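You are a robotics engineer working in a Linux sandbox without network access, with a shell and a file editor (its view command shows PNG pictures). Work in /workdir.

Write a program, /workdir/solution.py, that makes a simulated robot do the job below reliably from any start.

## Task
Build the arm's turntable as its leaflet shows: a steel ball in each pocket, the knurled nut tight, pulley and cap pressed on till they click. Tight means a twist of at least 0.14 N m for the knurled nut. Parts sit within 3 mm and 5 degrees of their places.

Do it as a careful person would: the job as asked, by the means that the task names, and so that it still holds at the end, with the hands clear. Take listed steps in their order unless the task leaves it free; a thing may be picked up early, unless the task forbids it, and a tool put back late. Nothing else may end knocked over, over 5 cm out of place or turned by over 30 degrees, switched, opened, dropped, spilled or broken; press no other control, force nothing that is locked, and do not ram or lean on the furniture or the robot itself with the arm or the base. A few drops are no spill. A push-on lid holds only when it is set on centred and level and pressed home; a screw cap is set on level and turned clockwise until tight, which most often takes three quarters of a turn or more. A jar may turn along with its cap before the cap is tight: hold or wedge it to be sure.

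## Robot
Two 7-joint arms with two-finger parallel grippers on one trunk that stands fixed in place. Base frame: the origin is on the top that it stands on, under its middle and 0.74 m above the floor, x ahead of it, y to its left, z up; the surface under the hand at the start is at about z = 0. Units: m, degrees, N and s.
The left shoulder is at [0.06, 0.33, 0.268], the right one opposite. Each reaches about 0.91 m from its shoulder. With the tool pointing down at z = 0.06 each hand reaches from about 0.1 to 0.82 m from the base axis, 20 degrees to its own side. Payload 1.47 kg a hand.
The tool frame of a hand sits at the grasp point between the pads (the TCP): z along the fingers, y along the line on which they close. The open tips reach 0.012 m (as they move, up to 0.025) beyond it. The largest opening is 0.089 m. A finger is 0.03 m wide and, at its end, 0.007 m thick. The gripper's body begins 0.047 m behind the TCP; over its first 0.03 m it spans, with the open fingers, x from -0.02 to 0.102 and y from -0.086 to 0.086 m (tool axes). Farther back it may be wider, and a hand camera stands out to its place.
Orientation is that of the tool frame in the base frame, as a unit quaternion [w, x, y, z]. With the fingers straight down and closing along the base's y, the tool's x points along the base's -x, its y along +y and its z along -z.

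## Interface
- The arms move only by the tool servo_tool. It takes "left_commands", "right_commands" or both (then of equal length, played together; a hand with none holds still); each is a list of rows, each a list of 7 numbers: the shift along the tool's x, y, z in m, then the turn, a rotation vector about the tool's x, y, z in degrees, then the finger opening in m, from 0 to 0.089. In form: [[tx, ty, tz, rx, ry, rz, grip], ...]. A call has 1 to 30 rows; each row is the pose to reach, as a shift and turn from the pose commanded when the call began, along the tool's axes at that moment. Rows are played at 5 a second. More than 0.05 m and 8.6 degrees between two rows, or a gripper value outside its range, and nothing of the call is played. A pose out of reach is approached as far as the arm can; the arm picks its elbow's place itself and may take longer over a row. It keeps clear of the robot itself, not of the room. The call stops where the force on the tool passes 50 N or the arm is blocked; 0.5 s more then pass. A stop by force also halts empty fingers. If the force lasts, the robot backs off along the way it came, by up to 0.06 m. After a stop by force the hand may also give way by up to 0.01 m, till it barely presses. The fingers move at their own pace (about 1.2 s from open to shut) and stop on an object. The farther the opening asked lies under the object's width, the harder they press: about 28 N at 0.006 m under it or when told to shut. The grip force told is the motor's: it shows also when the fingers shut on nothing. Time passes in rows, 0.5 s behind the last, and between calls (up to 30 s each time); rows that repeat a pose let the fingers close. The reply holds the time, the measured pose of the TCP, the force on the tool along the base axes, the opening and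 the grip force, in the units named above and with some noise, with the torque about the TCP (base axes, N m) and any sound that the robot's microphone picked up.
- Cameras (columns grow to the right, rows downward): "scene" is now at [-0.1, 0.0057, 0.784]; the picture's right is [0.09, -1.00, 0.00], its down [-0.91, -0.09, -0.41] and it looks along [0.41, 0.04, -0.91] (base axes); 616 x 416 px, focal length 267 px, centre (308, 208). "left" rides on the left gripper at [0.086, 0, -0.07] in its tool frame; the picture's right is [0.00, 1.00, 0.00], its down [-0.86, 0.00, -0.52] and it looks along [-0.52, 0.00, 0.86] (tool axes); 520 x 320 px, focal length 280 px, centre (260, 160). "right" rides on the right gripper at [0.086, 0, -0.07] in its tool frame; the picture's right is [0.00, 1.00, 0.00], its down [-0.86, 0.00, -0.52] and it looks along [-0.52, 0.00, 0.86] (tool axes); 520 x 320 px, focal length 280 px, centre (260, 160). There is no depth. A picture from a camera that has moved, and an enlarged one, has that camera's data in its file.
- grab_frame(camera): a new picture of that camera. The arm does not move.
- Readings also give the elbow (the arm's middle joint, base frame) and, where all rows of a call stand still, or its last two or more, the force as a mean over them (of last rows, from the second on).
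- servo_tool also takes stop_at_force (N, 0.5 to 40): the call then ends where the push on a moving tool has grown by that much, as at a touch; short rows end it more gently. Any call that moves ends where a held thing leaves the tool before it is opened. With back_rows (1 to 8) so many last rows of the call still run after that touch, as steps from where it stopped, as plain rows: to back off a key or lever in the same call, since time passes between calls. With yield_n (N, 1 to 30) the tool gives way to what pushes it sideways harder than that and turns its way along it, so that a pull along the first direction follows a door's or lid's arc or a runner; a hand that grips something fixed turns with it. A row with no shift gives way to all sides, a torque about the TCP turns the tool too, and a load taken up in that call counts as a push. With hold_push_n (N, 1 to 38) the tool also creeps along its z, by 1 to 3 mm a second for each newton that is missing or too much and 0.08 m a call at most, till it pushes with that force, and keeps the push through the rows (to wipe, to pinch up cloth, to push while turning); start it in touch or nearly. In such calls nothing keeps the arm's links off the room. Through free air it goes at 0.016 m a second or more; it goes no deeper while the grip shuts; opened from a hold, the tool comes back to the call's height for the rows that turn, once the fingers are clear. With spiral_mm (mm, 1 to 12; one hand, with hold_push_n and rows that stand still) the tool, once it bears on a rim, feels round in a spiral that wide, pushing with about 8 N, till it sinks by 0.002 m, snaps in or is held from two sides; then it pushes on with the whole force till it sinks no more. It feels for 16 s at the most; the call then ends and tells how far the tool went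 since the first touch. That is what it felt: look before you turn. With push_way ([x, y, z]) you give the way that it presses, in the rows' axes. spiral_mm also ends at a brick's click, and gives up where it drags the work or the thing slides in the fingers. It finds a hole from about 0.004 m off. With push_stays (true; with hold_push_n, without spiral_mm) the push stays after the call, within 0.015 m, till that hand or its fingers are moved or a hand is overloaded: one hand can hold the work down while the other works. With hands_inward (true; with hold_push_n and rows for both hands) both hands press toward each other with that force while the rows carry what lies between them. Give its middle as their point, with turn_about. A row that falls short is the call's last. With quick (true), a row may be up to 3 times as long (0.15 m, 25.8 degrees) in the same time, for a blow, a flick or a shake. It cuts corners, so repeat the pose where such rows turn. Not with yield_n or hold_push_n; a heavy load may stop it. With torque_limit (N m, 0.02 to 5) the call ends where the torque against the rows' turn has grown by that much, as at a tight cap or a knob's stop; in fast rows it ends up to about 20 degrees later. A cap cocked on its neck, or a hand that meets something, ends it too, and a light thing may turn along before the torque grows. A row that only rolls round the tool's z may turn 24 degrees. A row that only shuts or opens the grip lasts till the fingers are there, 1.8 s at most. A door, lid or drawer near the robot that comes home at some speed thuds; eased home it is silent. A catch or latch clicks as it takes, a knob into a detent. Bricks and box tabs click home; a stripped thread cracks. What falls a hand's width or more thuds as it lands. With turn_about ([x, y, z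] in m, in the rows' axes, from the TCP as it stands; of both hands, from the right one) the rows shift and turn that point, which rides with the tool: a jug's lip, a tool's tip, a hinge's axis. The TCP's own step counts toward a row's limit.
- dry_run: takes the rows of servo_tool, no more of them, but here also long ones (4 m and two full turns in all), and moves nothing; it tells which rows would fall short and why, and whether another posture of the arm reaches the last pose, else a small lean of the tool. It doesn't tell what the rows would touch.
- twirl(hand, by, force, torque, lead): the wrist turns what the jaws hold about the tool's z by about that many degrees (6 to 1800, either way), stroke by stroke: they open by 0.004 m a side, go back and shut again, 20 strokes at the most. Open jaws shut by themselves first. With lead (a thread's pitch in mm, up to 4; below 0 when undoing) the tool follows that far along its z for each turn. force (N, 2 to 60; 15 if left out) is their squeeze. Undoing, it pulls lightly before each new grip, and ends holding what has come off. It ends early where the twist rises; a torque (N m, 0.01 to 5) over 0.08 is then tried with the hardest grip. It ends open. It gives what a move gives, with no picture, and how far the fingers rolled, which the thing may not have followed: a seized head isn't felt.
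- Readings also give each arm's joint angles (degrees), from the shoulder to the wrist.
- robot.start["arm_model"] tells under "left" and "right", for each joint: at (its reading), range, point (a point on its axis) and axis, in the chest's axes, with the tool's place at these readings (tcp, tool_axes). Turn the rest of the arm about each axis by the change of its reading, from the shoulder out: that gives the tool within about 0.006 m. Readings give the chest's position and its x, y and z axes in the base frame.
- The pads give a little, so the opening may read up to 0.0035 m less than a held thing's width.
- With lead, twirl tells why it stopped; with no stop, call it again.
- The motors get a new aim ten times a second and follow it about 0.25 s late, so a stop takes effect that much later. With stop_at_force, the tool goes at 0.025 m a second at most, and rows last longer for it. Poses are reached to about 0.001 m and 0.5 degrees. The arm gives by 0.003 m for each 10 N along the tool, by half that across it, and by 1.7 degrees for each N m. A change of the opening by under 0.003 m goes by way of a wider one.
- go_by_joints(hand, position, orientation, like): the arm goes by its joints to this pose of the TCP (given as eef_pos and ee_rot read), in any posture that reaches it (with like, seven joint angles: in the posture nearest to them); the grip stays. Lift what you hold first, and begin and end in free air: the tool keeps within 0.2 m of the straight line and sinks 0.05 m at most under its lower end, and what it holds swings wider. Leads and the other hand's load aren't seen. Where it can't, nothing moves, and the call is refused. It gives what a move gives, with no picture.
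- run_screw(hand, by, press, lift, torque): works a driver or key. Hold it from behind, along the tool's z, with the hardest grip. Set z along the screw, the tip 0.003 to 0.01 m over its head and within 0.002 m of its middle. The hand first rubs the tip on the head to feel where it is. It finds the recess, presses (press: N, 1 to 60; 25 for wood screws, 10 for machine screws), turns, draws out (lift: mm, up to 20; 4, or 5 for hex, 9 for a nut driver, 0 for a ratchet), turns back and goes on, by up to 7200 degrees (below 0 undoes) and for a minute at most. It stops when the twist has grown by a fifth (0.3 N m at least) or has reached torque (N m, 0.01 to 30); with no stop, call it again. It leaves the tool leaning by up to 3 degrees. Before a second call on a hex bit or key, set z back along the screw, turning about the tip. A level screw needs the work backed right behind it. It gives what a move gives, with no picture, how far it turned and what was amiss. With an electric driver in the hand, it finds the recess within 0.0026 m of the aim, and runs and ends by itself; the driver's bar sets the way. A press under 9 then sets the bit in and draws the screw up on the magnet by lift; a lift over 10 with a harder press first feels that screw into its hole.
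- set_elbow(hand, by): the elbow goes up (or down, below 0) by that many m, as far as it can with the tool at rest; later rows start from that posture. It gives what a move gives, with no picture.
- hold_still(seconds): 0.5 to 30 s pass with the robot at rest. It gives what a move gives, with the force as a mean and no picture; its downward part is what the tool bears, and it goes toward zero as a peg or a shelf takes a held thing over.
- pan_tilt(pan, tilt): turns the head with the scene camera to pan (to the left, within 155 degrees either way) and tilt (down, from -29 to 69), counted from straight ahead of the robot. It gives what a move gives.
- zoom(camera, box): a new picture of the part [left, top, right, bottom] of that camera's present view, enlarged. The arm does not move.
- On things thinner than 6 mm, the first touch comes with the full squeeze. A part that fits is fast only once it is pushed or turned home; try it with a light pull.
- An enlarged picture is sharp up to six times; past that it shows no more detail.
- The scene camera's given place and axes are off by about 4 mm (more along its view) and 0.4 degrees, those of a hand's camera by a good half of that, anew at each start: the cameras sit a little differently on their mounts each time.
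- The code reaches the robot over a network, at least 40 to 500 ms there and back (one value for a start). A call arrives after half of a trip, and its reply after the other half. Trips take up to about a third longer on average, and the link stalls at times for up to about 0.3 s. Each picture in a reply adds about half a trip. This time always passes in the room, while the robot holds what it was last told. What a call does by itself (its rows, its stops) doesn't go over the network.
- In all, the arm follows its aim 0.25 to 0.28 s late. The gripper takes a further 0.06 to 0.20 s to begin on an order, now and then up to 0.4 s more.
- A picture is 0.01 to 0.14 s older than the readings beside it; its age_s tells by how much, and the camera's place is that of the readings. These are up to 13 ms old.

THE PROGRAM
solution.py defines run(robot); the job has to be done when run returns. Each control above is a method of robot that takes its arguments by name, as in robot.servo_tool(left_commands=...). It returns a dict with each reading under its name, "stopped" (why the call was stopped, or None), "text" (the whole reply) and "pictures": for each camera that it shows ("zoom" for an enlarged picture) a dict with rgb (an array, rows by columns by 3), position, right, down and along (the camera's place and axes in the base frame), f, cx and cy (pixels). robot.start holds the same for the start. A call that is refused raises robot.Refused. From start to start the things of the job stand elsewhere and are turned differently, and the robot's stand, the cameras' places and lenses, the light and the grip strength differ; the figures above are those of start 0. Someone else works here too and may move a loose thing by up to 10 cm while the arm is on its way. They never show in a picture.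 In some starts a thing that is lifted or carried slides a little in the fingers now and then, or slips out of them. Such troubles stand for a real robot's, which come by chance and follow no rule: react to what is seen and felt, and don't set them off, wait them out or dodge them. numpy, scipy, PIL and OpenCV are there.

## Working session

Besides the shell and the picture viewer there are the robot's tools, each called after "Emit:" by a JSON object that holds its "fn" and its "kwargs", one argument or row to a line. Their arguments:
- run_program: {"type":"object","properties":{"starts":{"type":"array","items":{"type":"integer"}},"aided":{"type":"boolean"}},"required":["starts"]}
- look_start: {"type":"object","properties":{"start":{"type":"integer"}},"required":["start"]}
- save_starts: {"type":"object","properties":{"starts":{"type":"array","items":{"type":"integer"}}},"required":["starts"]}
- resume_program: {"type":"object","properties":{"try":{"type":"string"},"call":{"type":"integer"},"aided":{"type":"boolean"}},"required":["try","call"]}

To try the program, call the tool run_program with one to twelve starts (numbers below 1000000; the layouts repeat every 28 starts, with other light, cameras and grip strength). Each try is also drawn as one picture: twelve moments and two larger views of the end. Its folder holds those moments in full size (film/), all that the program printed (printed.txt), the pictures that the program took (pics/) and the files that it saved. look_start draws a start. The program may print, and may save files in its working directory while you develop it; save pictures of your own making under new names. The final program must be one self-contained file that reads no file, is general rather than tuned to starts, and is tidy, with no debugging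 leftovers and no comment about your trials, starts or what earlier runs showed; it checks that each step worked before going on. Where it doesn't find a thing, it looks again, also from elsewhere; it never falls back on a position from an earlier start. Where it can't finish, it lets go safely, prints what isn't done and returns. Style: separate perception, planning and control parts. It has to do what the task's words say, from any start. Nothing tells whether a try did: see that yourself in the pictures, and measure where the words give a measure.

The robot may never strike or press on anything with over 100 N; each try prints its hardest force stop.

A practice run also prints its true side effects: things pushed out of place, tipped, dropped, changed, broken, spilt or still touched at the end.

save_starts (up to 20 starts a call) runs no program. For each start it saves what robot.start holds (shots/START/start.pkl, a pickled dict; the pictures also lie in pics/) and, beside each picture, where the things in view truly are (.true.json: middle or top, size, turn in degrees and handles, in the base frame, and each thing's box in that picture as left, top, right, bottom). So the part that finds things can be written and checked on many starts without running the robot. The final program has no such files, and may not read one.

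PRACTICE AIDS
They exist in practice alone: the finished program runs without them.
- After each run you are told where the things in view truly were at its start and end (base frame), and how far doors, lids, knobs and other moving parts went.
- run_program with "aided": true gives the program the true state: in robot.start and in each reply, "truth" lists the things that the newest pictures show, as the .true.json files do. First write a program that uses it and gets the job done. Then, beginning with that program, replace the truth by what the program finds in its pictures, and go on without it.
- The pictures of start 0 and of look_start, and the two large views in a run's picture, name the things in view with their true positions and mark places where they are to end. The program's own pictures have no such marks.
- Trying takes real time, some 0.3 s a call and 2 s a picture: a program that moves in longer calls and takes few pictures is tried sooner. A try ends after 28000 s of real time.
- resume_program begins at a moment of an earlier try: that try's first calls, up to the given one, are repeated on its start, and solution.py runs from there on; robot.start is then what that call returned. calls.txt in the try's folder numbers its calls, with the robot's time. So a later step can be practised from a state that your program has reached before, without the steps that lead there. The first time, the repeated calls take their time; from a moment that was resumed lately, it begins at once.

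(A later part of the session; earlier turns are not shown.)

```bash
cd /workdir && sed -n 301,600p src/40_planning.py
```

```text
            heappush(queue, (choice.cost, number, choice))
    return None


def degrees_apart(a, b, period=360):
    return abs((a - b + period / 2) % period - period / 2)


def grasp_choices(thing):
    """Grasps for a thing, dearer where the like has been tried before."""
    for pose, cost, yaw, grip in righting_grasps(thing) if tilt_of(thing.axis) > 50 else plain_grasps(thing):
        tries = sum(degrees_apart(yaw, tried, 180) < 25 for tried in thing.tried_yaws)
        yield Choice(pose, hand_points(approach_opening(grip)), cost + 2 * tries, yaw, grip)


def placing_choices(grip, foot):
    """Poses that set a held part down; a ball can be turned any way."""
    for pitch, yaw in product((0, 12, 24) if grip.part is BALL else (grip.pitch,), YAWS):
        way = replace(grip, pitch=pitch)
        yield Choice(way.hand(foot, yaw), hand_points(grip.width + 0.006), pitch / 15, yaw, way)


def viewing_choices(target, distance, points, wished_yaw=None, wished_pitch=0):
    """Poses from which the camera sees a target clear of the fingers."""
    sight = np.array([-np.sin(np.radians(20)), 0.0, np.cos(np.radians(20))])
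    for pitch, yaw in product((-15, 0, 15), YAWS):
        axes = hand_axes(yaw, pitch)
        cost = abs(pitch - wished_pitch) / 15 + (0 if wished_yaw is None else degrees_apart(yaw, wished_yaw) / 25)
        yield Choice(Pose(target - axes @ (CAMERA_MOUNT.position + distance * sight), axes), points, cost, yaw)


def joint_route(kinematics, start, goal, points, obstacles, depth=3):
    """Postures to go through, so that straight moves of the joints neither stray, sink far, nor hit anything."""
    poses = [kinematics.forward(start + share * (goal - start)) for share in np.linspace(0, 1, 21)]
    crowding = [obstacles.crowding(pose, points) for pose in poses]
    places = np.array([pose.position for pose in poses])
    sinking = min(places[0, 2], places[-1, 2]) - places[:, 2].min()
    via = None
    if depth and (max(crowding) > max(0.05, crowding[0], crowding[-1]) or sinking > 0.025):
        into_the_open = [np.clip(0.36 - places[10, 0], -0.08, 0.08), 0, max(0.06, sinking + 0.05)]
        via, _ = kinematics.posture(poses[10].shifted(into_the_open), (start + goal) / 2)
    if via is None and depth and norm(places - np.linspace(places[0], places[-1], 21)).max() > 0.15:
        via = (start + goal) / 2
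    if via is None:
        return [goal]
    return (joint_route(kinematics, start, via, points, obstacles, depth - 1)
            + joint_route(kinematics, via, goal, points, obstacles, depth - 1))


def carrying_routes(kinematics, start, goal, points, obstacles):
    """Clear routes of poses, as low as may be, that turn the wrist the way its joint allows."""
    (yaw, pitch), (goal_yaw, goal_pitch) = yaw_and_pitch(start.axes), yaw_and_pitch(goal.axes)
    bearing, goal_bearing = kinematics.bearing(start.position), kinematics.bearing(goal.position)
    turn = (goal_yaw - goal_bearing) % 360 - (yaw - bearing) % 360 + goal_bearing - bearing
    if degrees_apart(yaw, goal_yaw) < 20:
        turn = (goal_yaw - yaw + 180) % 360 - 180
    bearable = np.clip(max(obstacles.crowding(end, points) for end in (start, goal)), 0.05, 0.6)
    lowest = min(start.position[2], goal.position[2])
    for bulge, lift in ((0.0, 0.0), (0.08, 0.0), (0.16, 0.0), (-0.08, 0.0), (0.0, 0.09), (0.16, 0.09)):
        length = apart(start.position, goal.position) + 2 * abs(bulge)
        route = []
        for share in np.linspace(0, 1, int(max(length / 0.02, abs(turn) / 5, abs(goal_pitch - pitch) / 4)) + 2):
            place = at_height(start.toward(goal, share).position, 0) + [bulge * np.sin(np.pi * share), 0, 0]
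            done = ramp(share, 0.2, 0.8) if bulge else share
            pose = Pose(place, hand_axes(yaw + done * turn, pitch + done * (goal_pitch - pitch)))
            raised = (pose.raised(z) for z in np.arange(lowest + lift, 0.3, 0.012))
            route.append(next((pose for pose in raised if obstacles.crowding(pose, points) <= bearable), None))
            if route[-1] is None:
                break
        else:
            heights = ndimage.maximum_filter1d([pose.position[2] for pose in route], 3)
            yield [Pose(at_height(pose.position, z), pose.axes) for pose, z in zip(route, heights)] + [goal]


class Bench:
    """What is known of the table: the loose parts, the backdrop, and the turntable with what is on it."""

    def __init__(self, middle):
        self.turntable, self.mounted = middle, []
        self.pockets, self.filled = round_angles(POCKETS), np.zeros(POCKETS, bool)
        self.things, self.studs, self.lost, self.taken, self.shunned, self.misses = [], [], [], [], [], []
        self.upset = {}   # the parts that may no longer stand upright, with the places where they were handled
        self.front = np.full(len(BACKDROP_ROWS), 0.65)
        self.looks = []

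    def seat(self, part):
        return self.turntable + part.seat * UP

    def pocket(self, index):
        return self.turntable + circle(POCKET_CIRCLE, BALL.seat, self.pockets[index])

    def landmark(self):
        """The large part by which the turntable is best seen."""
        return next((part for part in (PLATTER, CAGE) if part in self.mounted), BASE)

    def assembled(self):
        balls = [Thing(BALL, self.pocket(index)) for index in np.flatnonzero(self.filled)]
        return [Thing(part, self.seat(part)) for part in self.mounted if part is not BALL] + balls

    def top(self):
        return max(thing.foot[2] + thing.part.height for thing in self.assembled())

    def supports(self, part):
        """The cylinders that a part may lie on."""
        loose = [other for other in self.things
                 if other.belief > 0.8 and not other.stray and (other.part is not part or part is BALL)]
        cylinders = thing_cylinders(self.assembled() + self.studs + loose)
        return np.array([cylinder for cylinder in cylinders if part.radius < 0.02 or cylinder[2] > 0.06])

    def settle(self, thing):
        """An upright thing seen at a rough height, set on the surface that it seems to lie on."""
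        solid, foot = self.supports(thing.part), thing.foot
        tops = np.append(0.0, solid[apart(solid, foot) < solid[:, 2] + thing.part.radius, 3])
        nearest = tops[abs(tops - foot[2]).argmin()]
        height = nearest if abs(nearest - foot[2]) < (0.004 if len(tops) > 1 else 0.009) else foot[2]
        return replace(thing, foot=at_height(foot, height), stray=bool(height > TRAY_RING.height))

    def may_be_stray_ball(self, thing):
        """Whether a ball can lie there, other than in a pocket."""
        return (cylinder_gap(thing.middle, self.supports(BALL)) > 0.005 and thing.foot[2] < 0.035
                and apart(thing.foot, self.turntable) > 0.028
                and min(apart(thing.foot, self.pocket(index)) for index in range(POCKETS)) > 0.009)

    def recognise(self, views, part, place, half):
        """The best match for a part that lies anyhow in a square round a place."""
        if apart(place, self.turntable) < half and (height := height_on_spindle(views, part, self.turntable)):
            return Thing(part, at_height(self.turntable, height), stray=True)

        def match(near):
            level = np.array([-np.inf, -np.inf, near[2] + min(part.radius, 0.02)])
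            overhanging = [np.maximum(solid, level) for solid in self.fixed_solids() if solid[:, 2].max() > level[2]]
            thing = locate([view.without(overhanging) for view in views], part, near)
            possible = self.may_lie_at(part, thing.middle) and not self.is_sunk(thing)
            return thing if possible else replace(thing, score=0.0)

        seeds = lumps(views, part, place, half, np.arange(0.002, 0.12, 0.006))
        seeds = [seed for seed in seeds if self.may_lie_at(part, seed)] + [place]
        thing = max(map(match, seeds[:5]), key=lambda thing: thing.score)
        thing = max(thing, match(thing.foot + part.waist * thing.axis), key=lambda thing: thing.score)
        return self.settle(thing) if thing.axis[2] == 1 else thing

    def discs(self, wider_than):
        """The wide cylinders of the turntable."""
        return np.array([cylinder for cylinder in thing_cylinders(self.assembled()) if cylinder[2] > wider_than])

    def may_lie_at(self, part, middle):
        """Whether a tumbled part can be there: near where it was handled, before the backdrop, not in the turntable."""
        return (apart([self.turntable, *self.upset.get(part, [])], middle).min() < 0.27
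                and 0 < middle[0] < np.interp(middle[1], BACKDROP_ROWS, self.front) + 0.01
                and cylinder_gap(middle, self.discs(max(0.02, part.radius))) > -0.003
                and sum(apart(middle, thing.middle) < part.radius for thing in self.shunned if thing.part is part) < 2)

    def is_sunk(self, thing):
        """Whether a thing would stick in the table or in the turntable if it lay like that."""
        part, pose = thing.part, Pose(thing.foot, tilting_to(thing.axis))
        rim = pose.place(circle(part.radius, np.array([[part.boss], [part.body[0, 1]]]), round_angles(24)))
        return min(rim[..., 2].min(), cylinder_gap(rim, self.discs(0.025)).min()) < -0.004 - 0.03 * part.radius

    def adopt(self, found):
        """Take a thing that has been looked over for the only one of its kind."""
        same = [thing for thing in self.things if thing.part is found.part and apart(thing.foot, found.foot) < 0.01]
        found = replace(found, score=1.0, examined=True, tried_yaws=[yaw for thing in same for yaw in thing.tried_yaws],
                        tried_arms=[arm for thing in same for arm in thing.tried_arms])
        self.things = [thing for thing in self.things if thing.part is not found.part] + [found]
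        return found

    def take(self, taken):
        """Strike off a thing that a hand has gripped, and its look-alikes if there is only one of its kind."""
        self.things = [thing for thing in self.things
                       if thing is not taken and (thing.part is not taken.part or thing.part is BALL)]
        self.taken.append(taken)

    def obstacles(self, but=None, turntable=True):
        loose = [thing for thing in self.things if thing is not but]
        cylinders = thing_cylinders(loose + self.studs + (self.assembled() if turntable else []))
        return Obstacles(np.array([*ROBOT_CYLINDERS, *cylinders]), self.front)

    def fixed_solids(self):
        """The corner points of what hides loose parts: the turntable, the mast and the columns."""
        solids = [solid for thing in self.assembled() for solid in part_solids(thing.part, Pose(thing.foot), 0.003)]
        return solids + [[x, y, 0] + circle(radius, np.array([[0], [min(top, 0.3)]]), round_angles(16)).reshape(-1, 3)
                         for x, y, radius, top in ROBOT_CYLINDERS]

    def note(self, view, centre, half, close):
        """Take in the loose parts that a view shows. A close view also overrules what was seen before."""
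        view, centre = view.without(self.fixed_solids()), at_height(centre, 0)
        studs = tray_studs(view, centre, half) if close else []
        self.studs = studs + [old for old in self.studs if all(apart(old.foot, new.foot) > 0.02 for new in studs)]
        found = detect(view, centre, half, [part for part in ORDER if part not in self.mounted])
        earlier = [old for old in self.things if not old.stray]
        found += self.tumbled_things(view, centre, half, found + earlier)
        in_plain_sight = [old for old in earlier if close and np.all(abs(old.foot - centre)[:2] < half - 0.005)
                          and view.sees(old.foot + circle(old.part.radius + 0.008, 0, round_angles(12))).mean() > 0.7]
        for thing in found:
            if on_tray(view, thing):
                thing.foot = seen_higher(view.pose.position, thing, TRAY_TOP)
            there = [old for old in earlier if apart(old.foot, thing.foot) < thing.part.radius + 0.005]
            same = min((old for old in there if old.part is thing.part), default=None,
                       key=lambda old: apart(old.foot, thing.foot))
            if same:
                earlier.remove(same)
                same.foot = thing.foot if close or thing.score > same.score else same.foot
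                same.score = thing.score if same in in_plain_sight else max(same.score, thing.score)
            elif all(old in in_plain_sight or old.score < thing.score for old in there):
                self.things.append(thing)
        self.things = [thing for thing in self.things if thing not in earlier or thing not in in_plain_sight]
        self.looks.append((view.sees(self.cells()) & np.all(abs(self.cells() - centre)[:, :2] < half, 1)) * (1 + close))

    def tumbled_things(self, view, centre, half, known):
        """What a view shows that may be a tumbled part, where nothing better is known."""
        known, found = [thing for thing in known if thing.score > 0.895], []
        for part in self.upset.keys() - {BALL, *self.mounted}:
            places = [place for place in lumps([view], part, centre, half, [part.height / 2])
                      if self.may_lie_at(part, place)
                      and all(apart(place, thing.foot) > thing.part.radius + 0.005 for thing in known)]
            found += [Thing(part, at_height(place, 0), min(locate([view], part, place).score, 0.89))
                      for place in places[:4]]
        return [thing for thing in found if thing.score > 0.55]

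    def doubt(self, thing):
        """Put a thing at the back of the queue, and remember to look at it again."""
        thing.doubts += 1
        self.lost.append(thing)

    def shun(self, thing):
        """Note that no hand can take a thing; if it is found so once more, it is taken for a look-alike."""
        self.doubt(thing)
        self.shunned.append(thing)
        if thing.stray:
            self.things.remove(thing)

    def next_lead(self, part, only_strays=False):
        """Take the latest thing of a kind off the list of those to be looked for."""
        lead = next((thing for thing in reversed(self.lost) if thing.part is part and thing.stray >= only_strays), None)
        self.lost = [thing for thing in self.lost if thing is not lead]
        return lead

    def candidates(self, part, least):
        """The things that are believed to be of a kind, the least troublesome first."""
        def trouble(thing):
            return (4 * ramp(thing.belief, 0.9, 0.5) + apart(thing.foot, self.turntable) + 0.5 * len(thing.tried_arms)
                    - thing.stray - thing.examined)
        return sorted((thing for thing in self.things if thing.part is part and thing.belief >= least), key=trouble)

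    def cells(self, spacing=0.05):
        """A grid over the work area."""
        return np.array([(x, self.turntable[1] + y, 0.0)
                         for x, y in product(np.arange(0.05, 0.61, spacing), np.arange(-0.45, 0.46, spacing))])

    def least_seen(self):
        """The middle of the patch of the work area that has been looked at least."""
        cells = self.cells()
        unseen = 0.3 ** sum(self.looks, np.zeros(len(cells))) * (cylinder_gap(cells, ROBOT_CYLINDERS) > 0.01)
        unseen *= cells[:, 0] < np.interp(cells[:, 1], BACKDROP_ROWS, self.front)
        unseen *= (apart(cells, self.turntable) > 0.08) * ramp(apart(cells, self.turntable), 0.7, 0.3)
        return cells[np.argmax((apart(cells[:, None], cells) < 0.13) @ unseen)]

    def free_spots(self, view, part, hand):
        """Places to set a part down, the handiest first: where a view shows bare table, or a part was taken from."""
        cylinders = self.obstacles().cylinders
        patch = circle((part.radius + 0.012) * np.array([[0.3], [0.65], [1]]), 0, round_angles(20)).reshape(-1, 3)

        def bother(spot):
            return (apart(spot, hand) + 3 * ramp(apart(spot, self.turntable), 0.2, 0.5) + ramp(spot[0], 0.2, 0.1)
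                    + ramp(cylinder_gap(spot, ROBOT_CYLINDERS), 0.2, 0.1)
                    + ramp(cylinder_gap(spot, cylinders) - part.radius, 0.06, 0))

        bare = [spot for spot in self.cells(0.025) if cylinder_gap(spot, cylinders) > part.radius + 0.025
                and view.sees(spot + patch).all() and view.mean('wood', spot + patch) > 0.93]
        vacated = [thing.foot for thing in self.taken if thing.foot[2] == 0 and thing.part.radius >= part.radius
                   and cylinder_gap(thing.foot, cylinders) > part.radius]
        return sorted(bare, key=bother)[:45:3] + sorted(vacated, key=bother)
```

```bash
cd /workdir && cat src/50_control.py
```

```text
# ---------------------------------------------------------------- control

class Mishap(Exception):
    """A step did not come off, and may be tried again."""


class Refusal(Mishap):
    """The robot would not make a move."""


class Stuck(Exception):
    """The job cannot be finished."""


def zoom_box(camera, pose, target, radius):
    """The part of a camera's picture that shows a ball of that radius round a target."""
    size = np.array(camera['rgb'].shape[1::-1])
    local = pose.local(target)
    middle = np.array([camera['cx'], camera['cy']]) + camera['f'] * local[:2] / local[2]
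    half = size * np.clip(camera['f'] * radius / local[2] / size[1], 0.085, 0.5)
    middle = np.clip(middle, half, size - half)
    return [int(round(edge)) for edge in (*(middle - half), *(middle + half))]


class Arm:
    """One arm with its gripper and camera. Its poses are in the frame that its camera has measured."""

    def __init__(self, robot, side):
        self.robot, self.side, self.readings = robot, side, robot.start
        self.kinematics = Kinematics(robot.start['arm_model'][side], np.array(robot.start['chest position']))
        self.lens = robot.start['pictures'][side]
        self.wood = None
        self.camera_error, self.frame_error, self.reading_error = Pose(np.zeros(3)), np.zeros(3), np.zeros(3)
        self.aim, self.grip_order = self.read_pose(), WIDEST
        self.holding, self.parked, self.calibrated, self.sounds, self.knocks = None, False, False, '', 0

    def call(self, control, **arguments):
        try:
            self.readings = getattr(self.robot, control)(**arguments)
        except self.robot.Refused as refusal:
            raise Refusal(f'the {self.side} arm refused: {refusal}') from refusal
        self.sounds += str(self.readings.get('heard') or '')
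        self.parked = False

    def read(self, name):
        return np.array(self.readings[f'{self.side}_{name}'])

    def read_pose(self):
        w, x, y, z = self.read('ee_rot')
        return Pose(self.read('eef_pos'), Rotation.from_quat([x, y, z, w]).as_matrix())

    @property
    def pose(self):
        return self.read_pose().shifted(-self.reading_error)

    @property
    def joints(self):
        return np.radians(self.read('joint angles'))

    @property
    def opening(self):
        return float(self.read('opening'))

    def reluctance(self):
        """The cost of using this arm rather than the other."""
        return 0.7 * self.parked + 6 * (not self.calibrated)

    def points(self):
        return self.holding.points() if self.holding else hand_points(self.opening)

    def rows(self, poses, step):
        """The commanded pose of each row of a move through poses."""
        aims = [self.aim]
        for pose in poses:
            last, goal = aims[-1], pose.shifted(self.reading_error)
            count = int(max(norm(goal.position - last.position) / step, last.turn_to(goal) / 8.3)) + 1
            aims += [last.toward(goal, k / count) for k in range(1, count + 1)]
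        return aims[1:]

    def commands(self, aims):
        rows = [[*self.aim.local(aim.position), *np.degrees(to_rotvec(self.aim.axes.T @ aim.axes)), self.grip_order]
                for aim in aims]
        return {f'{self.side}_commands': np.array(rows).tolist()}

    def reaches(self, poses):
        aims = self.rows(poses, 0.06)
        return 'fall short' not in self.robot.dry_run(**self.commands(aims[::-len(aims) // 30][::-1]))['text']

    def play(self, aims, **options):
        """Play rows, and keep track of the commanded pose that the next rows count from; tells if all went well."""
        for first in range(0, len(aims), 30):
            batch = aims[first:first + 30]
            self.call('servo_tool', **self.commands(batch), **options)
            reached = self.read_pose()
            arrived = norm(reached.position - batch[-1].position) < 0.004 and reached.turn_to(batch[-1]) < 3
            if self.readings['stopped'] or not arrived or 'hold_push_n' in options:
                self.aim = reached
                return False
            self.aim = batch[-1].toward(reached, 0.25)
        return True

    def check_stop(self):
        """After a move through what should be free air: Mishap if it was stopped, Stuck if that keeps happening."""
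        if reason := self.readings['stopped']:
            self.knocks += 'left the tool' not in reason
            if self.knocks > 2:
                raise Stuck(f'the {self.side} arm keeps meeting something')
            raise Mishap(f'the {self.side} arm was {reason}')

    def move(self, *poses, step=0.035):
        """Move through free air."""
        for _ in range(2):
            aims = self.rows(poses, step)
            if self.play(aims + aims[-1:]):
                return
            self.check_stop()
            if norm(self.pose.position - poses[-1].position) > 0.02:
                break
            poses = poses[-1:]
        raise Mishap(f'the {self.side} hand did not get there')

    def feel_to(self, pose, force, step=0.002):
        """Move until a touch; tells whether there was one."""
        return not self.play(self.rows([pose], step), stop_at_force=force)

    def way_up(self, rise):
        """A pose so much higher: straight up, or back along the fingers where the arm would meet itself."""
        above = self.pose.raised(rise)
        return above if self.reaches([above]) else self.pose.backed(rise / -self.pose.axes[2, 2])

    def retreat(self, distance):
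        """Draw the hand back along its fingers, or else upward, as far as the arm can."""
        behind = self.pose.backed(distance)
        self.play(self.rows([behind if self.reaches([behind]) else self.pose.raised(distance)], 0.02))
        self.check_stop()

    def push_down(self, force, seconds=1.0, **options):
        way = self.aim.axes.T @ -UP
        self.play([self.aim] * int(5 * seconds), hold_push_n=force, push_way=way.tolist(), **options)

    def set_fingers(self, opening):
        self.grip_order = float(np.clip(opening, 0, WIDEST))
        self.call('servo_tool', **self.commands([self.aim]))

    def has(self, grip):
        """Whether the fingers stand as they would with that grip."""
        return -0.0045 < self.opening - grip.width < 0.003

    def go_by_joints(self, goal, obstacles):
        for posture in joint_route(self.kinematics, self.joints, goal, self.points(), obstacles):
            pose = self.kinematics.forward(posture)
            x, y, z, w = Rotation.from_matrix(pose.axes).as_quat().tolist()
            self.call('go_by_joints', hand=self.side, position=pose.position.tolist(), orientation=[w, x, y, z],
                      like=np.degrees(posture).tolist())
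            self.aim = self.read_pose() if self.readings['stopped'] else pose
            self.check_stop()

    def travel(self, posture, obstacles):
        """Go to a posture at a safe height: directly, or else by way of the open space before the shoulder."""
        if self.pose.position[2] < 0.125:
            self.move(self.way_up(0.135 - self.pose.position[2]))
        try:
            self.go_by_joints(posture, obstacles)
        except Refusal:
            open_space = self.kinematics.shoulder * [1, 0.6, 1] + [0.32, 0, 0.05]
            self.go_by_joints(self.kinematics.resting(open_space, posture), obstacles)
            self.go_by_joints(posture, obstacles)

    def carry(self, goals, obstacles):
        """Carry the held part to the first of some poses that it can be got to, low and straight if possible."""
        goals = [goal for goal in goals if obstacles.crowding(goal, self.points()) < 0.8]
        for goal in goals:
            for route in carrying_routes(self.kinematics, self.pose, goal, self.points(), obstacles):
                if self.reaches(route):
                    self.move(*route, step=0.02)
                    return goal
        for goal in goals:
            posture, _ = self.kinematics.posture(goal.raised(0.07), self.joints)
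            if posture is not None:
                self.travel(posture, obstacles)
                self.move(goal)
                return goal
        raise Mishap(f'the {self.side} hand cannot carry it there')

    def twirl(self, **options):
        self.call('twirl', hand=self.side, **options)
        self.aim, self.grip_order = self.read_pose(), min(self.opening, WIDEST)
        return self.readings['text']

    def best(self, choices, obstacles, approached=False):
        return best_choice(self.kinematics, self.joints, choices, obstacles, approached)

    def look(self, target=None, radius=0.0):
        """A view from the hand, enlarged on a target if one is given, with the fingers masked out."""
        if target is None or self.wood is None:
            picture = self.robot.grab_frame(camera=self.side)['pictures'][self.side]
            self.wood = commonest_chroma(picture['rgb']) if self.wood is None else self.wood
        if target is not None:
            box = zoom_box(self.lens, self.pose @ CAMERA_MOUNT, target, radius)
            picture = self.robot.zoom(camera=self.side, box=box)['pictures']['zoom']
        view = View(picture, self.wood)
        view.pose = (view.told @ self.camera_error).shifted(-self.frame_error)
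        hand = (view.told @ CAMERA_MOUNT.inverse()).shifted(-self.frame_error)
        self.reading_error = self.read('eef_pos') - hand.position
        fingers = [hand.place(list(product(*zip(low, high)))) for low, high, *_ in hand_boxes(self.opening)[:-2]]
        return view.without(fingers)

    def held_solids(self):
        return part_solids(self.holding.part, self.holding.held(self.pose), 0.003) if self.holding else []

    def solids(self):
        """The corner points of the arm's links, its gripper and its load."""
        places = [at_height(self.kinematics.shoulder, 0), *self.kinematics.joints(self.joints), self.pose.position]
        cube = 0.055 * np.array(list(product((-1, 1), repeat=3)))
        return [np.vstack([a + cube, b + cube]) for a, b in zip(places, places[1:])] + self.held_solids()


class Head:
    """The scene camera, which starts out aimed at the work."""

    def __init__(self, robot, arms):
        self.robot, self.arms, self.lens = robot, arms, robot.start['pictures']['scene']
        rows, columns = self.lens['rgb'].shape[:2]
        self.wood = commonest_chroma(self.lens['rgb'][rows // 4:3 * rows // 4, columns // 4:3 * columns // 4])
        self.pose, self.frame_error = View(self.lens, self.wood).pose, np.zeros(3)

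    def aim(self):
        return self.pose.position - self.pose.axes[:, 2] * self.pose.position[2] / self.pose.axes[2, 2]

    def look(self, target, radius):
        box = zoom_box(self.lens, self.pose, target, radius)
        view = View(self.robot.zoom(camera='scene', box=box)['pictures']['zoom'], self.wood)
        view.pose = view.told.shifted(-self.frame_error)
        return view.without([solid for arm in self.arms for solid in arm.solids()])
```

```bash
cd /workdir && sed -n 1,320p src/60_job.py
```

```text
# ---------------------------------------------------------------- the job

PARKING = np.array([(0.30, 0.50, 0.35), (0.08, 0.70, 0.35)])   # for the left hand; mirrored for the right
CALIBRATION_VIEWS = ((60, 0, 0.21), (120, 15, 0.33), (180, -15, 0.22), (240, 0, 0.33), (300, 15, 0.21))
ALL_ROUND = ((60, 15), (120, 0), (180, 15), (240, 0), (300, 15))   # turn and pitch of each view
NEAR, WIDE = 0.04, 0.09   # how far round a place a fallen part is looked for
MOST_MISSES = 14          # so many times a part is looked for from all round in vain
MOST_CROWDING = 1.9       # up to this, a grasp is tried by touch
SQUEEZE = 0.007
BALL_RELEASE = 0.0085
NUT_TORQUE = 0.2
CLICKING = {PULLEY: 0.05, CAP: 0.0}   # with the opening at which the fingertips bear on their tops


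class Scout:
    """Moves the cameras about to find the turntable and the parts."""

    def __init__(self, robot):
        self.robot, self.arms = robot, [Arm(robot, side) for side in ('left', 'right')]
        self.head = Head(robot, self.arms)
        self.bench = Bench(self.head.aim())

    def park(self, arm):
        if arm.parked:
            return
        usual, further = PARKING * [1, np.sign(arm.kinematics.shoulder[1]), 1]
        place = usual if apart(usual, self.bench.turntable) > 0.33 else further
        arm.travel(arm.kinematics.resting(place, arm.joints), self.bench.obstacles())
        arm.parked = True

    def make_way_for(self, arm):
        for other in self.arms:
            if other is not arm:
                self.park(other)

    def view_from_above(self, target, distance, arms=None, **wishes):
        """Bring a hand's camera to face a target; tells which hand."""
        obstacles = self.bench.obstacles()
        offers = [(arm, arm.best(viewing_choices(target, distance, arm.points(), **wishes), obstacles))
                  for arm in arms or self.arms]
        offers = [(arm, choice) for arm, choice in offers if choice and choice.crowding < 0.7]
        if not offers:
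            raise Mishap('no hand can look there')
        arm, choice = min(offers, key=lambda offer: offer[1].cost + offer[0].reluctance())
        self.make_way_for(arm)
        arm.travel(choice.posture, obstacles)
        return arm

    def get_bearings(self):
        """Find the base and the backdrop, true up the cameras on the base, and take stock of the parts."""
        bench = self.bench
        self.make_way_for(None)
        bench.front = backdrop_front(self.head.look(bench.turntable, 0.6), BACKDROP_ROWS)
        seen = detect(self.head.look(bench.turntable, 0.28), bench.turntable, 0.3, [BASE])
        if seen:
            bench.turntable = seen[0].foot
        else:
            self.sweep_for_turntable()
        bench.mounted.append(BASE)
        for arm in sorted(self.arms, key=lambda arm: apart(arm.kinematics.shoulder, bench.turntable)):
            self.calibrate(arm)
        if seen and apart(seen[0].foot, bench.turntable) < 0.02:
            self.head.frame_error = seen[0].foot - bench.turntable
        self.survey()

    def sweep_for_turntable(self):
        bench, part = self.bench, self.bench.landmark()
        for place in sorted(bench.cells(0.18), key=lambda place: apart(place, bench.turntable)):
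            with suppress(Mishap):
                arm = self.view_from_above(place, 0.4, [arm for arm in self.arms if arm.holding])
                seen = detect(arm.look().without(arm.held_solids()), place + part.seat * UP, 0.2, [part])
                if seen:
                    bench.turntable = at_height(seen[0].foot, 0)
                    return
        raise Stuck('the turntable is nowhere to be seen')

    def sight_turntable(self, arm):
        """A view of the turntable and the foot that it shows; Mishap, with its new place noted, if it has moved."""
        bench, part = self.bench, self.bench.landmark()
        view, guess = arm.look(bench.seat(part), 0.08).without(arm.held_solids()), Pose(bench.seat(part))
        pose, support = fit(view, part, guess, 0.005) if arm.calibrated else fit_at_any_distance(view, part, guess)
        if support > part.crisp:
            return view, pose.position - part.seat * UP
        seen = detect(arm.look().without(arm.held_solids()), bench.seat(part), 0.14, [part])
        if seen:
            bench.turntable = at_height(seen[0].foot, 0)
        else:
            self.sweep_for_turntable()
        raise Mishap('the turntable was not where it had been')

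    def calibrate(self, arm):
        """Measure how the camera sits on the hand, and the base's place, from views all round the base."""
        bench = self.bench
        for offset in (0, 20, -20):
            sightings = []
            for turn, pitch, distance in CALIBRATION_VIEWS:
                yaw = arm.kinematics.bearing(bench.turntable) + turn + offset
                with suppress(Mishap):
                    self.view_from_above(bench.turntable, distance, [arm], wished_yaw=yaw, wished_pitch=pitch)
                    sightings.append(self.sight_turntable(arm))
            if len(sightings) < 4:
                continue
            error, foot, misfit = calibrate(*zip(*sightings))
            if misfit < 0.6:
                if not any(other.calibrated for other in self.arms) or apart(foot, bench.turntable) > 0.004:
                    bench.turntable = at_height(foot, 0)
                arm.camera_error, arm.frame_error, arm.calibrated = error, foot - bench.turntable, True
                return

    def survey(self):
        """Look over the work area with the scene camera, piece by piece."""
        self.make_way_for(None)
        for x, y in product((0.17, 0.47), (-0.3, 0.0, 0.3)):
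            centre = np.array([x, self.bench.turntable[1] + y, 0.0])
            self.bench.note(self.head.look(centre, 0.19), centre, 0.16, close=False)

    def look_round(self, place, yaw=None):
        """Look at the table round a place with a hand's camera."""
        place = at_height(place, 0)
        try:
            arm = self.view_from_above(place, 0.33, wished_yaw=yaw, wished_pitch=-15)
        except Mishap:
            self.bench.looks.append(2 * (apart(self.bench.cells(), place) < 0.1))
        else:
            self.bench.note(arm.look(place, 0.16), place, 0.15, close=True)

    def circle_round(self, place, sides):
        """Face a place from several sides with one hand's camera, pausing at each."""
        arm = min(self.arms, key=lambda arm: apart(arm.kinematics.shoulder, place) + 0.2 * arm.reluctance())
        for turn, pitch in sides:
            with suppress(Mishap):
                yaw = arm.kinematics.bearing(place) + turn
                yield self.view_from_above(place, 0.24, [arm], wished_yaw=yaw, wished_pitch=pitch)

    def follow_turntable(self, arm):
        """Look at the turntable and take in how far it has crept."""
        view, foot = self.sight_turntable(arm)
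        exact = self.bench.landmark() is BASE or apart(foot, self.bench.turntable) > 0.0012
        self.bench.turntable = at_height(foot if exact else (foot + self.bench.turntable) / 2, 0)
        return view

    def look_over(self, part, place, half=NEAR):
        """Look from all round for a part that may lie anyhow near a place; tells the thing, or None."""
        if self.bench.misses.count(part) >= MOST_MISSES:
            raise Stuck(f'the {part.name} cannot be made out anywhere')
        views = [arm.look(place, half + part.radius) for arm in self.circle_round(place, ALL_ROUND)]
        found = self.bench.recognise(views, part, place, half) if len(views) > 2 else None
        if found and half > NEAR and found.score > 0.65 and apart(found.foot, self.bench.turntable) > 0:
            return self.look_over(part, found.middle)
        if found and found.score > 0.82:
            return self.bench.adopt(found)
        self.bench.misses.append(part)
        return None

    def look_for_stray(self, part, place):
        """Look for a part that may have fallen on to the turntable or on to other things; tells whether it is there."""
        bench, middle, views = self.bench, at_height(place, 0.03), []
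        if part is not BALL:
            return bool(self.look_over(part, middle, WIDE))
        tried = [yaw for thing in bench.things if thing.stray for yaw in thing.tried_yaws]
        bench.things = [thing for thing in bench.things if not thing.stray]
        for arm in self.circle_round(middle, product((180, 60, 300), [0])):
            if apart(place, bench.turntable) < 0.01:
                self.count_balls(self.follow_turntable(arm))
            views.append(arm.look(middle, WIDE + 2 * part.radius))
        seen = detect_at_any_height(views, middle, part) if len(views) > 1 else []
        found = [thing for thing in seen if bench.may_be_stray_ball(thing)]
        bench.things += [replace(bench.settle(thing), score=1.0, tried_yaws=tried) for thing in found[:1]]
        return bool(found)

    def count_balls(self, view):
        """Take in which pockets hold a ball; tells which ones the view shows."""
        bench = self.bench
        view = view.without(part_solids(BASE, Pose(bench.turntable))[2:])
        bench.pockets = pocket_angles(view, bench.turntable, bench.pockets, bench.filled)
        verdicts = [holds_ball(view, bench.pocket(index)) for index in range(POCKETS)]
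        shown = np.array([verdict is not None for verdict in verdicts])
        bench.filled = np.where(shown, np.array(verdicts, bool), bench.filled)
        return shown

    def likeliest(self, part, least, known=()):
        """The best candidate for a part other than known ones, or None; it is looked over if it may have tumbled."""
        bench = self.bench
        upset = part in bench.upset and part is not BALL
        for thing in bench.candidates(part, least - 0.15 * upset):
            if thing in known:
                continue
            if upset and not thing.examined:
                if found := self.look_over(part, thing.middle):
                    return found
                if thing.stray:
                    bench.things.remove(thing)
                    bench.lost.append(thing)
                if thing.stray or thing.belief < 0.9:
                    thing.doubts += 2
                    continue
            return thing
        return None

    def track_down(self, fallen):
        """Look for a part where it fell: on the table, on the turntable, on other things."""
        bench, part, before = self.bench, fallen.part, list(self.bench.things)
        self.look_round(fallen.foot)
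        found, distance = self.likeliest(part, 0.9, before), apart(fallen.foot, bench.turntable)
        if distance < 0.11 + part.radius and (part is BALL or not found):
            found = self.look_for_stray(part, bench.turntable) or found
        if distance > 0.08 and not found:
            self.look_for_stray(part, fallen.foot)

    def search(self, part):
        """Look ever wider for a part, pausing between looks: where it was lost, from the head, then all over."""
        bench = self.bench
        while fallen := bench.next_lead(part, only_strays=True):
            self.track_down(fallen)
        yield
        for yaw in (None, 90, 270):
            while lead := bench.next_lead(part):
                yield self.track_down(lead) if lead.stray else self.look_round(lead.foot, yaw)
            yield self.survey()
            for doubtful in bench.candidates(part, 0.0)[:3]:
                yield self.look_round(doubtful.foot, yaw)
            for _ in range(8):
                yield self.look_round(bench.least_seen(), yaw)
            if part in bench.upset:
                yield self.look_for_stray(part, bench.turntable)
            bench.upset.setdefault(part, [])

    def find(self, part):
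        """A thing of that kind, with more doubt allowed the longer the search goes on; None if no more is needed."""
        for looks, _ in enumerate(self.search(part)):
            if part is BALL and self.bench.filled.all():
                return None
            if thing := self.likeliest(part, 0.9 - 0.01 * looks):
                return thing
        raise Stuck(f'no {part.name} is to be seen')


class Builder(Scout):
    """Fetches the parts and fits them."""

    def plan_grasp(self, arm, thing):
        return arm.best(grasp_choices(thing), self.bench.obstacles(but=thing), approached=True)

    def plan_placing(self, arm, grip, foot):
        off_the_spindle = apart(foot, self.bench.turntable) > 0
        return arm.best(placing_choices(grip, foot), self.bench.obstacles(turntable=off_the_spindle))

    def best_arm(self, thing):
        """The arm that can best take a thing, and if possible also fit it."""
        costs = {}
        for arm in self.arms:
            grasp = self.plan_grasp(arm, thing)
            if grasp and (grasp.crowding < MOST_CROWDING or not thing.stray):
                goal = thing.foot if thing.stray else self.bench.turntable + 0.1 * UP
                placing = self.plan_placing(arm, grasp.grip, goal)
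                costs[arm] = (grasp.cost + (placing.cost if placing else 8) + arm.reluctance()
                              + 2 * thing.tried_arms.count(arm))
        if not costs:
            self.bench.shun(thing)
            raise Mishap('it lies out of reach')
        return min(costs, key=costs.get)

    def stand_off(self, arm, thing):
        """Bring the open fingers close over a thing, if they have room round it; tells the grasp."""
        choice = self.plan_grasp(arm, thing)
        if choice is None or choice.crowding > min(1.1 + 0.2 * len(thing.tried_arms), MOST_CROWDING):
            raise Mishap('the fingers have no room round it')
        if arm.pose.turn_to(choice.pose) > 3:
            arm.travel(choice.posture, self.bench.obstacles())
        arm.move(choice.pose.backed(STANDOFF))
        return choice

    def approach(self, arm, thing):
        """Bring the open fingers close over a thing, looking twice on the way; tells the grasp."""
        bench, part, expected = self.bench, thing.part, min(thing.score, 0.85) - 0.05
        choice = self.plan_grasp(arm, thing)
        try:
            arm.travel(choice.posture, bench.obstacles())
        except Mishap:
            thing.tried_yaws.append(choice.yaw)
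            raise
        arm.set_fingers(approach_opening(choice.grip))
        if thing.stray:
            return self.stand_off(arm, thing)
        view, known = arm.look(thing.foot, part.radius + 0.05), list(bench.things)
        bench.note(view, thing.foot, 0.065, close=True)
        tray = on_tray(view, thing)
        pose, support = fit(view, part, Pose(thing.foot), 0.006)
        if thing not in bench.things or thing.score < expected:
            if support < max(part.crisp, 0.5) or (part is BALL and tray):
                thing.tried_yaws.append(choice.yaw)
                bench.lost.append(thing)
                raise Mishap('it was not where it had been seen')
            bench.things, thing.score = known, expected + 0.05   # its outline shows where glare hides its colour
        thing.foot = pose.position if support > part.crisp else thing.foot
        sightings = [(view.pose.position, thing.foot)]
        for _ in range(3):
            choice = self.stand_off(arm, thing)
            view, planned = arm.look(thing.foot, part.radius + 0.012), thing.foot
            pose, support = fit(view, part, Pose(planned), 0.007)
            if support < part.crisp:
                bench.doubt(thing)
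                raise Mishap('its outline does not show where it should')
            thing.foot = pose.position
            sightings.append((view.pose.position, pose.position))
            height = height_on_tray(part, triangulate(part, sightings, planned)[2]) if tray else 0.0
            thing.foot = seen_higher(view.pose.position, thing, height)
            if norm(thing.foot - planned) < 0.0025:
                break
        return replace(choice, pose=choice.grip.hand(thing.foot, choice.yaw))

    def grasp(self, arm, thing):
        """Close the fingers on a thing; tells the yaw of the hand."""
        part = thing.part
        self.make_way_for(arm)
        thing.tried_arms.append(arm)
        choice = self.approach(arm, thing)
        thing.tried_yaws.append(choice.yaw)
```

```bash
cd /workdir && sed -n 321,600p src/60_job.py
```

```text
        goal = choice.pose.raised(-0.0015 if part is WASHER else 0)
        if not arm.reaches([goal]):
            raise Mishap('the hand cannot come down on it that way')
        self.bench.upset.setdefault(part, []).append(thing.foot)
        thing.examined = False
        tolerance = 0.006 if thing.stray else 0.003
        met = arm.feel_to(goal, 3) and norm(arm.pose.position - choice.pose.position) > tolerance
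        if not met:
            arm.set_fingers(choice.grip.width - SQUEEZE)
        if met or not arm.has(choice.grip):
            if thing.stray and part is BALL:
                self.bench.doubt(thing)
            raise Mishap('the fingers met something on the way down' if met else 'the fingers did not close on it')
        grip = choice.grip.seen_at(thing.foot, arm.pose)
        arm.holding = replace(grip, middle=grip.middle * [1, 0, 1])
        self.bench.take(thing)
        if part is not BALL and thing.axis[2] == 1:
            arm.holding = self.inspect_grip(arm) or arm.holding
        return choice.yaw

    def inspect_grip(self, arm):
        """The grip as the hand's camera shows it, or None if the part does not show as it should."""
        part, held = arm.holding.part, arm.holding.held(arm.pose)
        view = arm.look(held.place(part.height / 2 * UP), part.radius + 0.006)
        pose, support = fit(view, part, arm.holding.held(arm.pose), 0.005)
        return arm.holding.seen_at(pose.position, arm.pose) if support > part.crisp else None

    def check_hold(self, arm):
        if not arm.has(arm.holding):
            raise Mishap('it slipped out of the fingers')

    def lift(self, arm):
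        """Lift the held part clear of the other parts; tells whether it came freely."""
        part, held = arm.holding.part, arm.holding.held(arm.pose)
        lowest = arm.pose.place(arm.holding.middle)[2] - part.depth(held.axes[:, 2])
        near = apart(held.position, self.bench.turntable) < part.radius + BASE.radius and held.position[2] > 0.01
        rise = (self.bench.top() + 0.015 + 0.3 * part.radius if near else 0.035) - lowest
        return rise < 0.002 or not arm.feel_to(arm.way_up(rise), 12, step=0.004)

    def release(self, arm, rise):
        arm.set_fingers(arm.holding.width + 0.007)
        arm.holding = None
        arm.move(arm.pose.raised(rise), step=0.02)

    def plan_setting_down(self, arm):
        """A free spot for the held part, if possible one with room for an upright grip, and the pose for it."""
        part, offers = arm.holding.part, []
        for spot in self.bench.free_spots(self.head.look(self.bench.turntable, 0.4), part, arm.pose.position):
            choice = self.plan_placing(arm, arm.holding, spot + 0.004 * UP)
            if choice and choice.crowding < 0.6:
                grasps = [self.plan_grasp(other, Thing(part, spot)) for other in self.arms]
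                offers.append((min((grasp.cost for grasp in grasps if grasp), default=np.inf), spot, choice))
                if offers[-1][0] < 1.5:
                    break
        if not offers:
            raise Stuck(f'there is no room to set the {part.name} down')
        return min(offers, key=lambda offer: offer[0])[1:]

    def set_down(self, arm):
        """Put the held part on the table, to be gripped afresh."""
        part, leaning = arm.holding.part, arm.holding.lean[2] < 1
        spot, choice = self.plan_setting_down(arm)
        arm.carry([choice.pose.raised(0.026 + 0.4 * part.radius)], self.bench.obstacles())
        arm.feel_to(choice.pose.raised(-0.007), 3)
        self.check_hold(arm)
        self.bench.things.append(Thing(part, spot, stray=leaning, examined=not leaning))
        self.release(arm, 0.05)

    def plan_pocket(self, arm):
        """The empty pocket that the held ball is best put in, and the pose for that."""
        offers = [(index, self.plan_placing(arm, arm.holding, self.bench.pocket(index) + BALL_RELEASE * UP))
                  for index in np.flatnonzero(~self.bench.filled)]
        offers = [(index, choice) for index, choice in offers if choice and choice.crowding < 1]
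        if not offers:
            raise Mishap('the hand reaches no empty pocket')
        return min(offers, key=lambda offer: offer[1].cost)

    def fit_ball(self, arm):
        bench = self.bench
        for _ in range(3):
            index, choice = self.plan_pocket(arm)
            arm.carry([choice.pose.raised(0.05)], bench.obstacles())
            self.check_hold(arm)
            self.count_balls(self.follow_turntable(arm))
            goal = choice.grip.hand(bench.pocket(index) + BALL_RELEASE * UP, choice.yaw)
            if not bench.filled[index] and norm(goal.position - choice.pose.position) < 0.008:
                break
        else:
            raise Mishap('no empty pocket was found')
        arm.move(goal.raised(0.02))
        if arm.feel_to(goal, 3) and norm(arm.pose.position - goal.position) > 0.003:
            raise Mishap('the hand met something over the pocket')
        self.check_hold(arm)
        self.release(arm, 0.085)
        bench.filled[index] = True

    def check_balls(self):
        """Look until every pocket has been seen to hold a ball."""
        seen = np.zeros(POCKETS, bool)
        for arm in self.circle_round(self.bench.seat(CAGE), product((180, 60, 300), [-15])):
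            seen |= self.count_balls(self.follow_turntable(arm))
            if seen.all():
                break
        if not self.bench.filled.all():
            raise Mishap('a pocket is still empty')
        self.bench.mounted.append(BALL)

    def bring_over_spindle(self, arm):
        """Hold the part just over the spindle; tells the yaw of the hand."""
        bench, part = self.bench, arm.holding.part
        choice = self.plan_placing(arm, arm.holding, bench.seat(part))
        if choice is None or choice.crowding > 1:
            raise Mishap('this hand cannot fit it')
        clear = (bench.top() + 0.014) * UP
        over = arm.holding.hand(bench.turntable + clear, choice.yaw)
        aside = 0.14 * over.axes[:, 1] * np.sign((arm.pose.position - over.position) @ over.axes[:, 1])
        lookouts = [over.shifted(shift) for shift in (aside, -aside, aside + 0.08 * UP, -aside + 0.08 * UP)]
        arm.carry(lookouts if part in (CAGE, PLATTER) else [over], bench.obstacles())
        self.check_hold(arm)
        self.follow_turntable(arm)
        arm.move(arm.holding.hand(bench.turntable + clear, choice.yaw), step=0.02)
        grip = self.inspect_grip(arm)
        if grip is None or norm(grip.middle - arm.holding.middle) > 0.0012:
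            raise Mishap('it slid in the fingers')
        return choice.yaw

    def clicked(self):
        return any('snap' in arm.sounds for arm in self.arms)

    def lower(self, arm, yaw, height):
        """Lower the held part on the spindle towards a height, feeling for the way in if it catches."""
        part = arm.holding.part
        for catches in range(4):
            if catches:
                arm.push_down(8, spiral_mm=2)
            hand = arm.holding.hand(self.bench.turntable + (height - 0.002) * UP, yaw)
            if arm.pose.position[2] - hand.position[2] > 0.001 and not self.clicked():
                arm.feel_to(hand, 6 if part in CLICKING else 4)
            self.check_hold(arm)
            if arm.holding.held(arm.pose).position[2] < height + part.slack or self.clicked():
                return
        raise Mishap('it does not go down on the spindle')

    def press_home(self, arm, part, yaw):
        """Press on a part's top with the fingertips till it clicks."""
        opening = CLICKING[part]
        touching = Pose(self.bench.seat(part) + (part.height + fingertip(opening)) * UP, hand_axes(yaw))
        arm.set_fingers(opening)
        arm.move(touching.raised(0.04), touching.raised(0.012), step=0.02)
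        for force in (15, 25, 35):
            if not self.clicked():
                arm.feel_to(touching.raised(-0.015), force)
        arm.move(touching.raised(0.05), step=0.02)

    def screw_on(self, arm):
        """Turn the nut down the thread until the twist says that it is tight."""
        for _ in range(6):
            report = arm.twirl(by=720, lead=THREAD_PITCH_MM, torque=NUT_TORQUE)
            if 'nothing' in report:
                raise Mishap('the fingers lost it while turning')
            if 'twist' in report and arm.holding.held(arm.pose).position[2] < NUT.seat + NUT.slack:
                return
        raise Mishap('it does not get tight')

    def sits_level(self, view, part, height):
        """Whether a view shows a part level and centred on the spindle at a height."""
        pose, support = fit(view, part, Pose(at_height(self.bench.turntable, height)), 0.004)
        return support > part.crisp and apart(pose.position, self.bench.turntable) < 0.0025

    def seat_part(self, arm, yaw):
        """Bring the held part home on the spindle, let go, and see that it sits in its place."""
        bench, part = self.bench, arm.holding.part
        look = partial(arm.look, bench.seat(part) + part.height / 2 * UP, part.radius + 0.012)
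        self.lower(arm, yaw, BASE.height - 0.002 if part is NUT else part.seat)
        if part is WASHER and not self.sits_level(look(), part, max(arm.holding.held(arm.pose).position[2], part.seat)):
            raise Mishap('it has tipped in the fingers')
        if part is NUT:
            self.screw_on(arm)
        self.release(arm, max(0.05, 0.125 - part.seat))
        bench.lost.append(Thing(part, bench.turntable, stray=True))
        if part in CLICKING and not self.clicked():
            self.press_home(arm, part, yaw)
            if not self.clicked():
                raise Mishap('it did not click')
        view = look()
        if not self.sits_level(view, part, part.seat):
            raise Mishap('it does not sit in its place')
        bench.mounted.append(part)
        if part is CAGE:
            self.count_balls(view)

    def fetch_and_fit(self, part):
        thing = self.find(part)
        if thing is None:
            self.check_balls()
        elif thing.stray:
            self.put_right(thing)
        else:
            arm = self.best_arm(thing)
            self.grasp(arm, thing)
            if not self.lift(arm):
                raise Mishap('it did not come up with the hand')
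            if needs_fresh_grip(thing, arm.holding):
                self.set_down(arm)
            elif part is BALL:
                self.fit_ball(arm)
            else:
                self.seat_part(arm, self.bring_over_spindle(arm))

    def put_right(self, stray):
        """Deal with a part that has fallen: bring it home if it is on the spindle, else lay it on the table."""
        bench, part = self.bench, stray.part
        on_spindle = apart(stray.foot, bench.turntable) < 0.0005
        fast = part is not NUT and (part not in CLICKING or self.clicked())
        if on_spindle and fast and stray.foot[2] < part.seat + 0.001 and part is not CAGE:
            bench.things.remove(stray)
            bench.mounted.append(part)
            return
        arm = self.best_arm(stray)
        yaw = self.grasp(arm, stray)
        if on_spindle:
            self.seat_part(arm, yaw)
        elif self.lift(arm):
            self.set_down(arm)
        else:
            raise Mishap('it did not come up with the hand')

    def clear_hands(self):
        """After a mishap: hands empty and clear, and whatever they held accounted for."""
        for arm in self.arms:
            if arm.parked:
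                continue
            if arm.holding and arm.has(arm.holding) and not self.clicked() and self.lift(arm):
                self.set_down(arm)
                continue
            if arm.holding:
                self.bench.lost.append(Thing(arm.holding.part, arm.pose.position, stray=True))
                arm.holding = None
            arm.set_fingers(arm.opening + 0.007)
            if arm.pose.position[2] < 0.15:
                arm.retreat(0.05)

    def mount(self, part):
        """Fit all there is of a part, trying again after mishaps."""
        for arm in self.arms:
            arm.sounds = ''
        in_trouble = False
        for _ in range(4 * POCKETS if part is BALL else 16):
            try:
                if in_trouble:
                    self.clear_hands()
                self.fetch_and_fit(part)
                in_trouble = False
            except Mishap as mishap:
                print(f'{part.name}: {mishap}')
                in_trouble = True
            if part in self.bench.mounted:
                return
        raise Stuck(f'the {part.name} could not be fitted')

    def withdraw(self):
        """Let go safely and take the hands away, as far as that can be done."""
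        for step in (self.clear_hands, self.clear_hands, partial(self.make_way_for, None)):
            with suppress(Mishap, Stuck, self.robot.Refused):
                step()


def run(robot):
    builder = Builder(robot)
    try:
        builder.get_bearings()
        for part in ORDER:
            builder.mount(part)
    except (Stuck, Mishap, robot.Refused) as trouble:
        missing = ', '.join(part.name for part in ORDER if part not in builder.bench.mounted)
        print(f'Not done: {missing} ({trouble}).')
    else:
        print('The turntable is built.')
    builder.withdraw()
```

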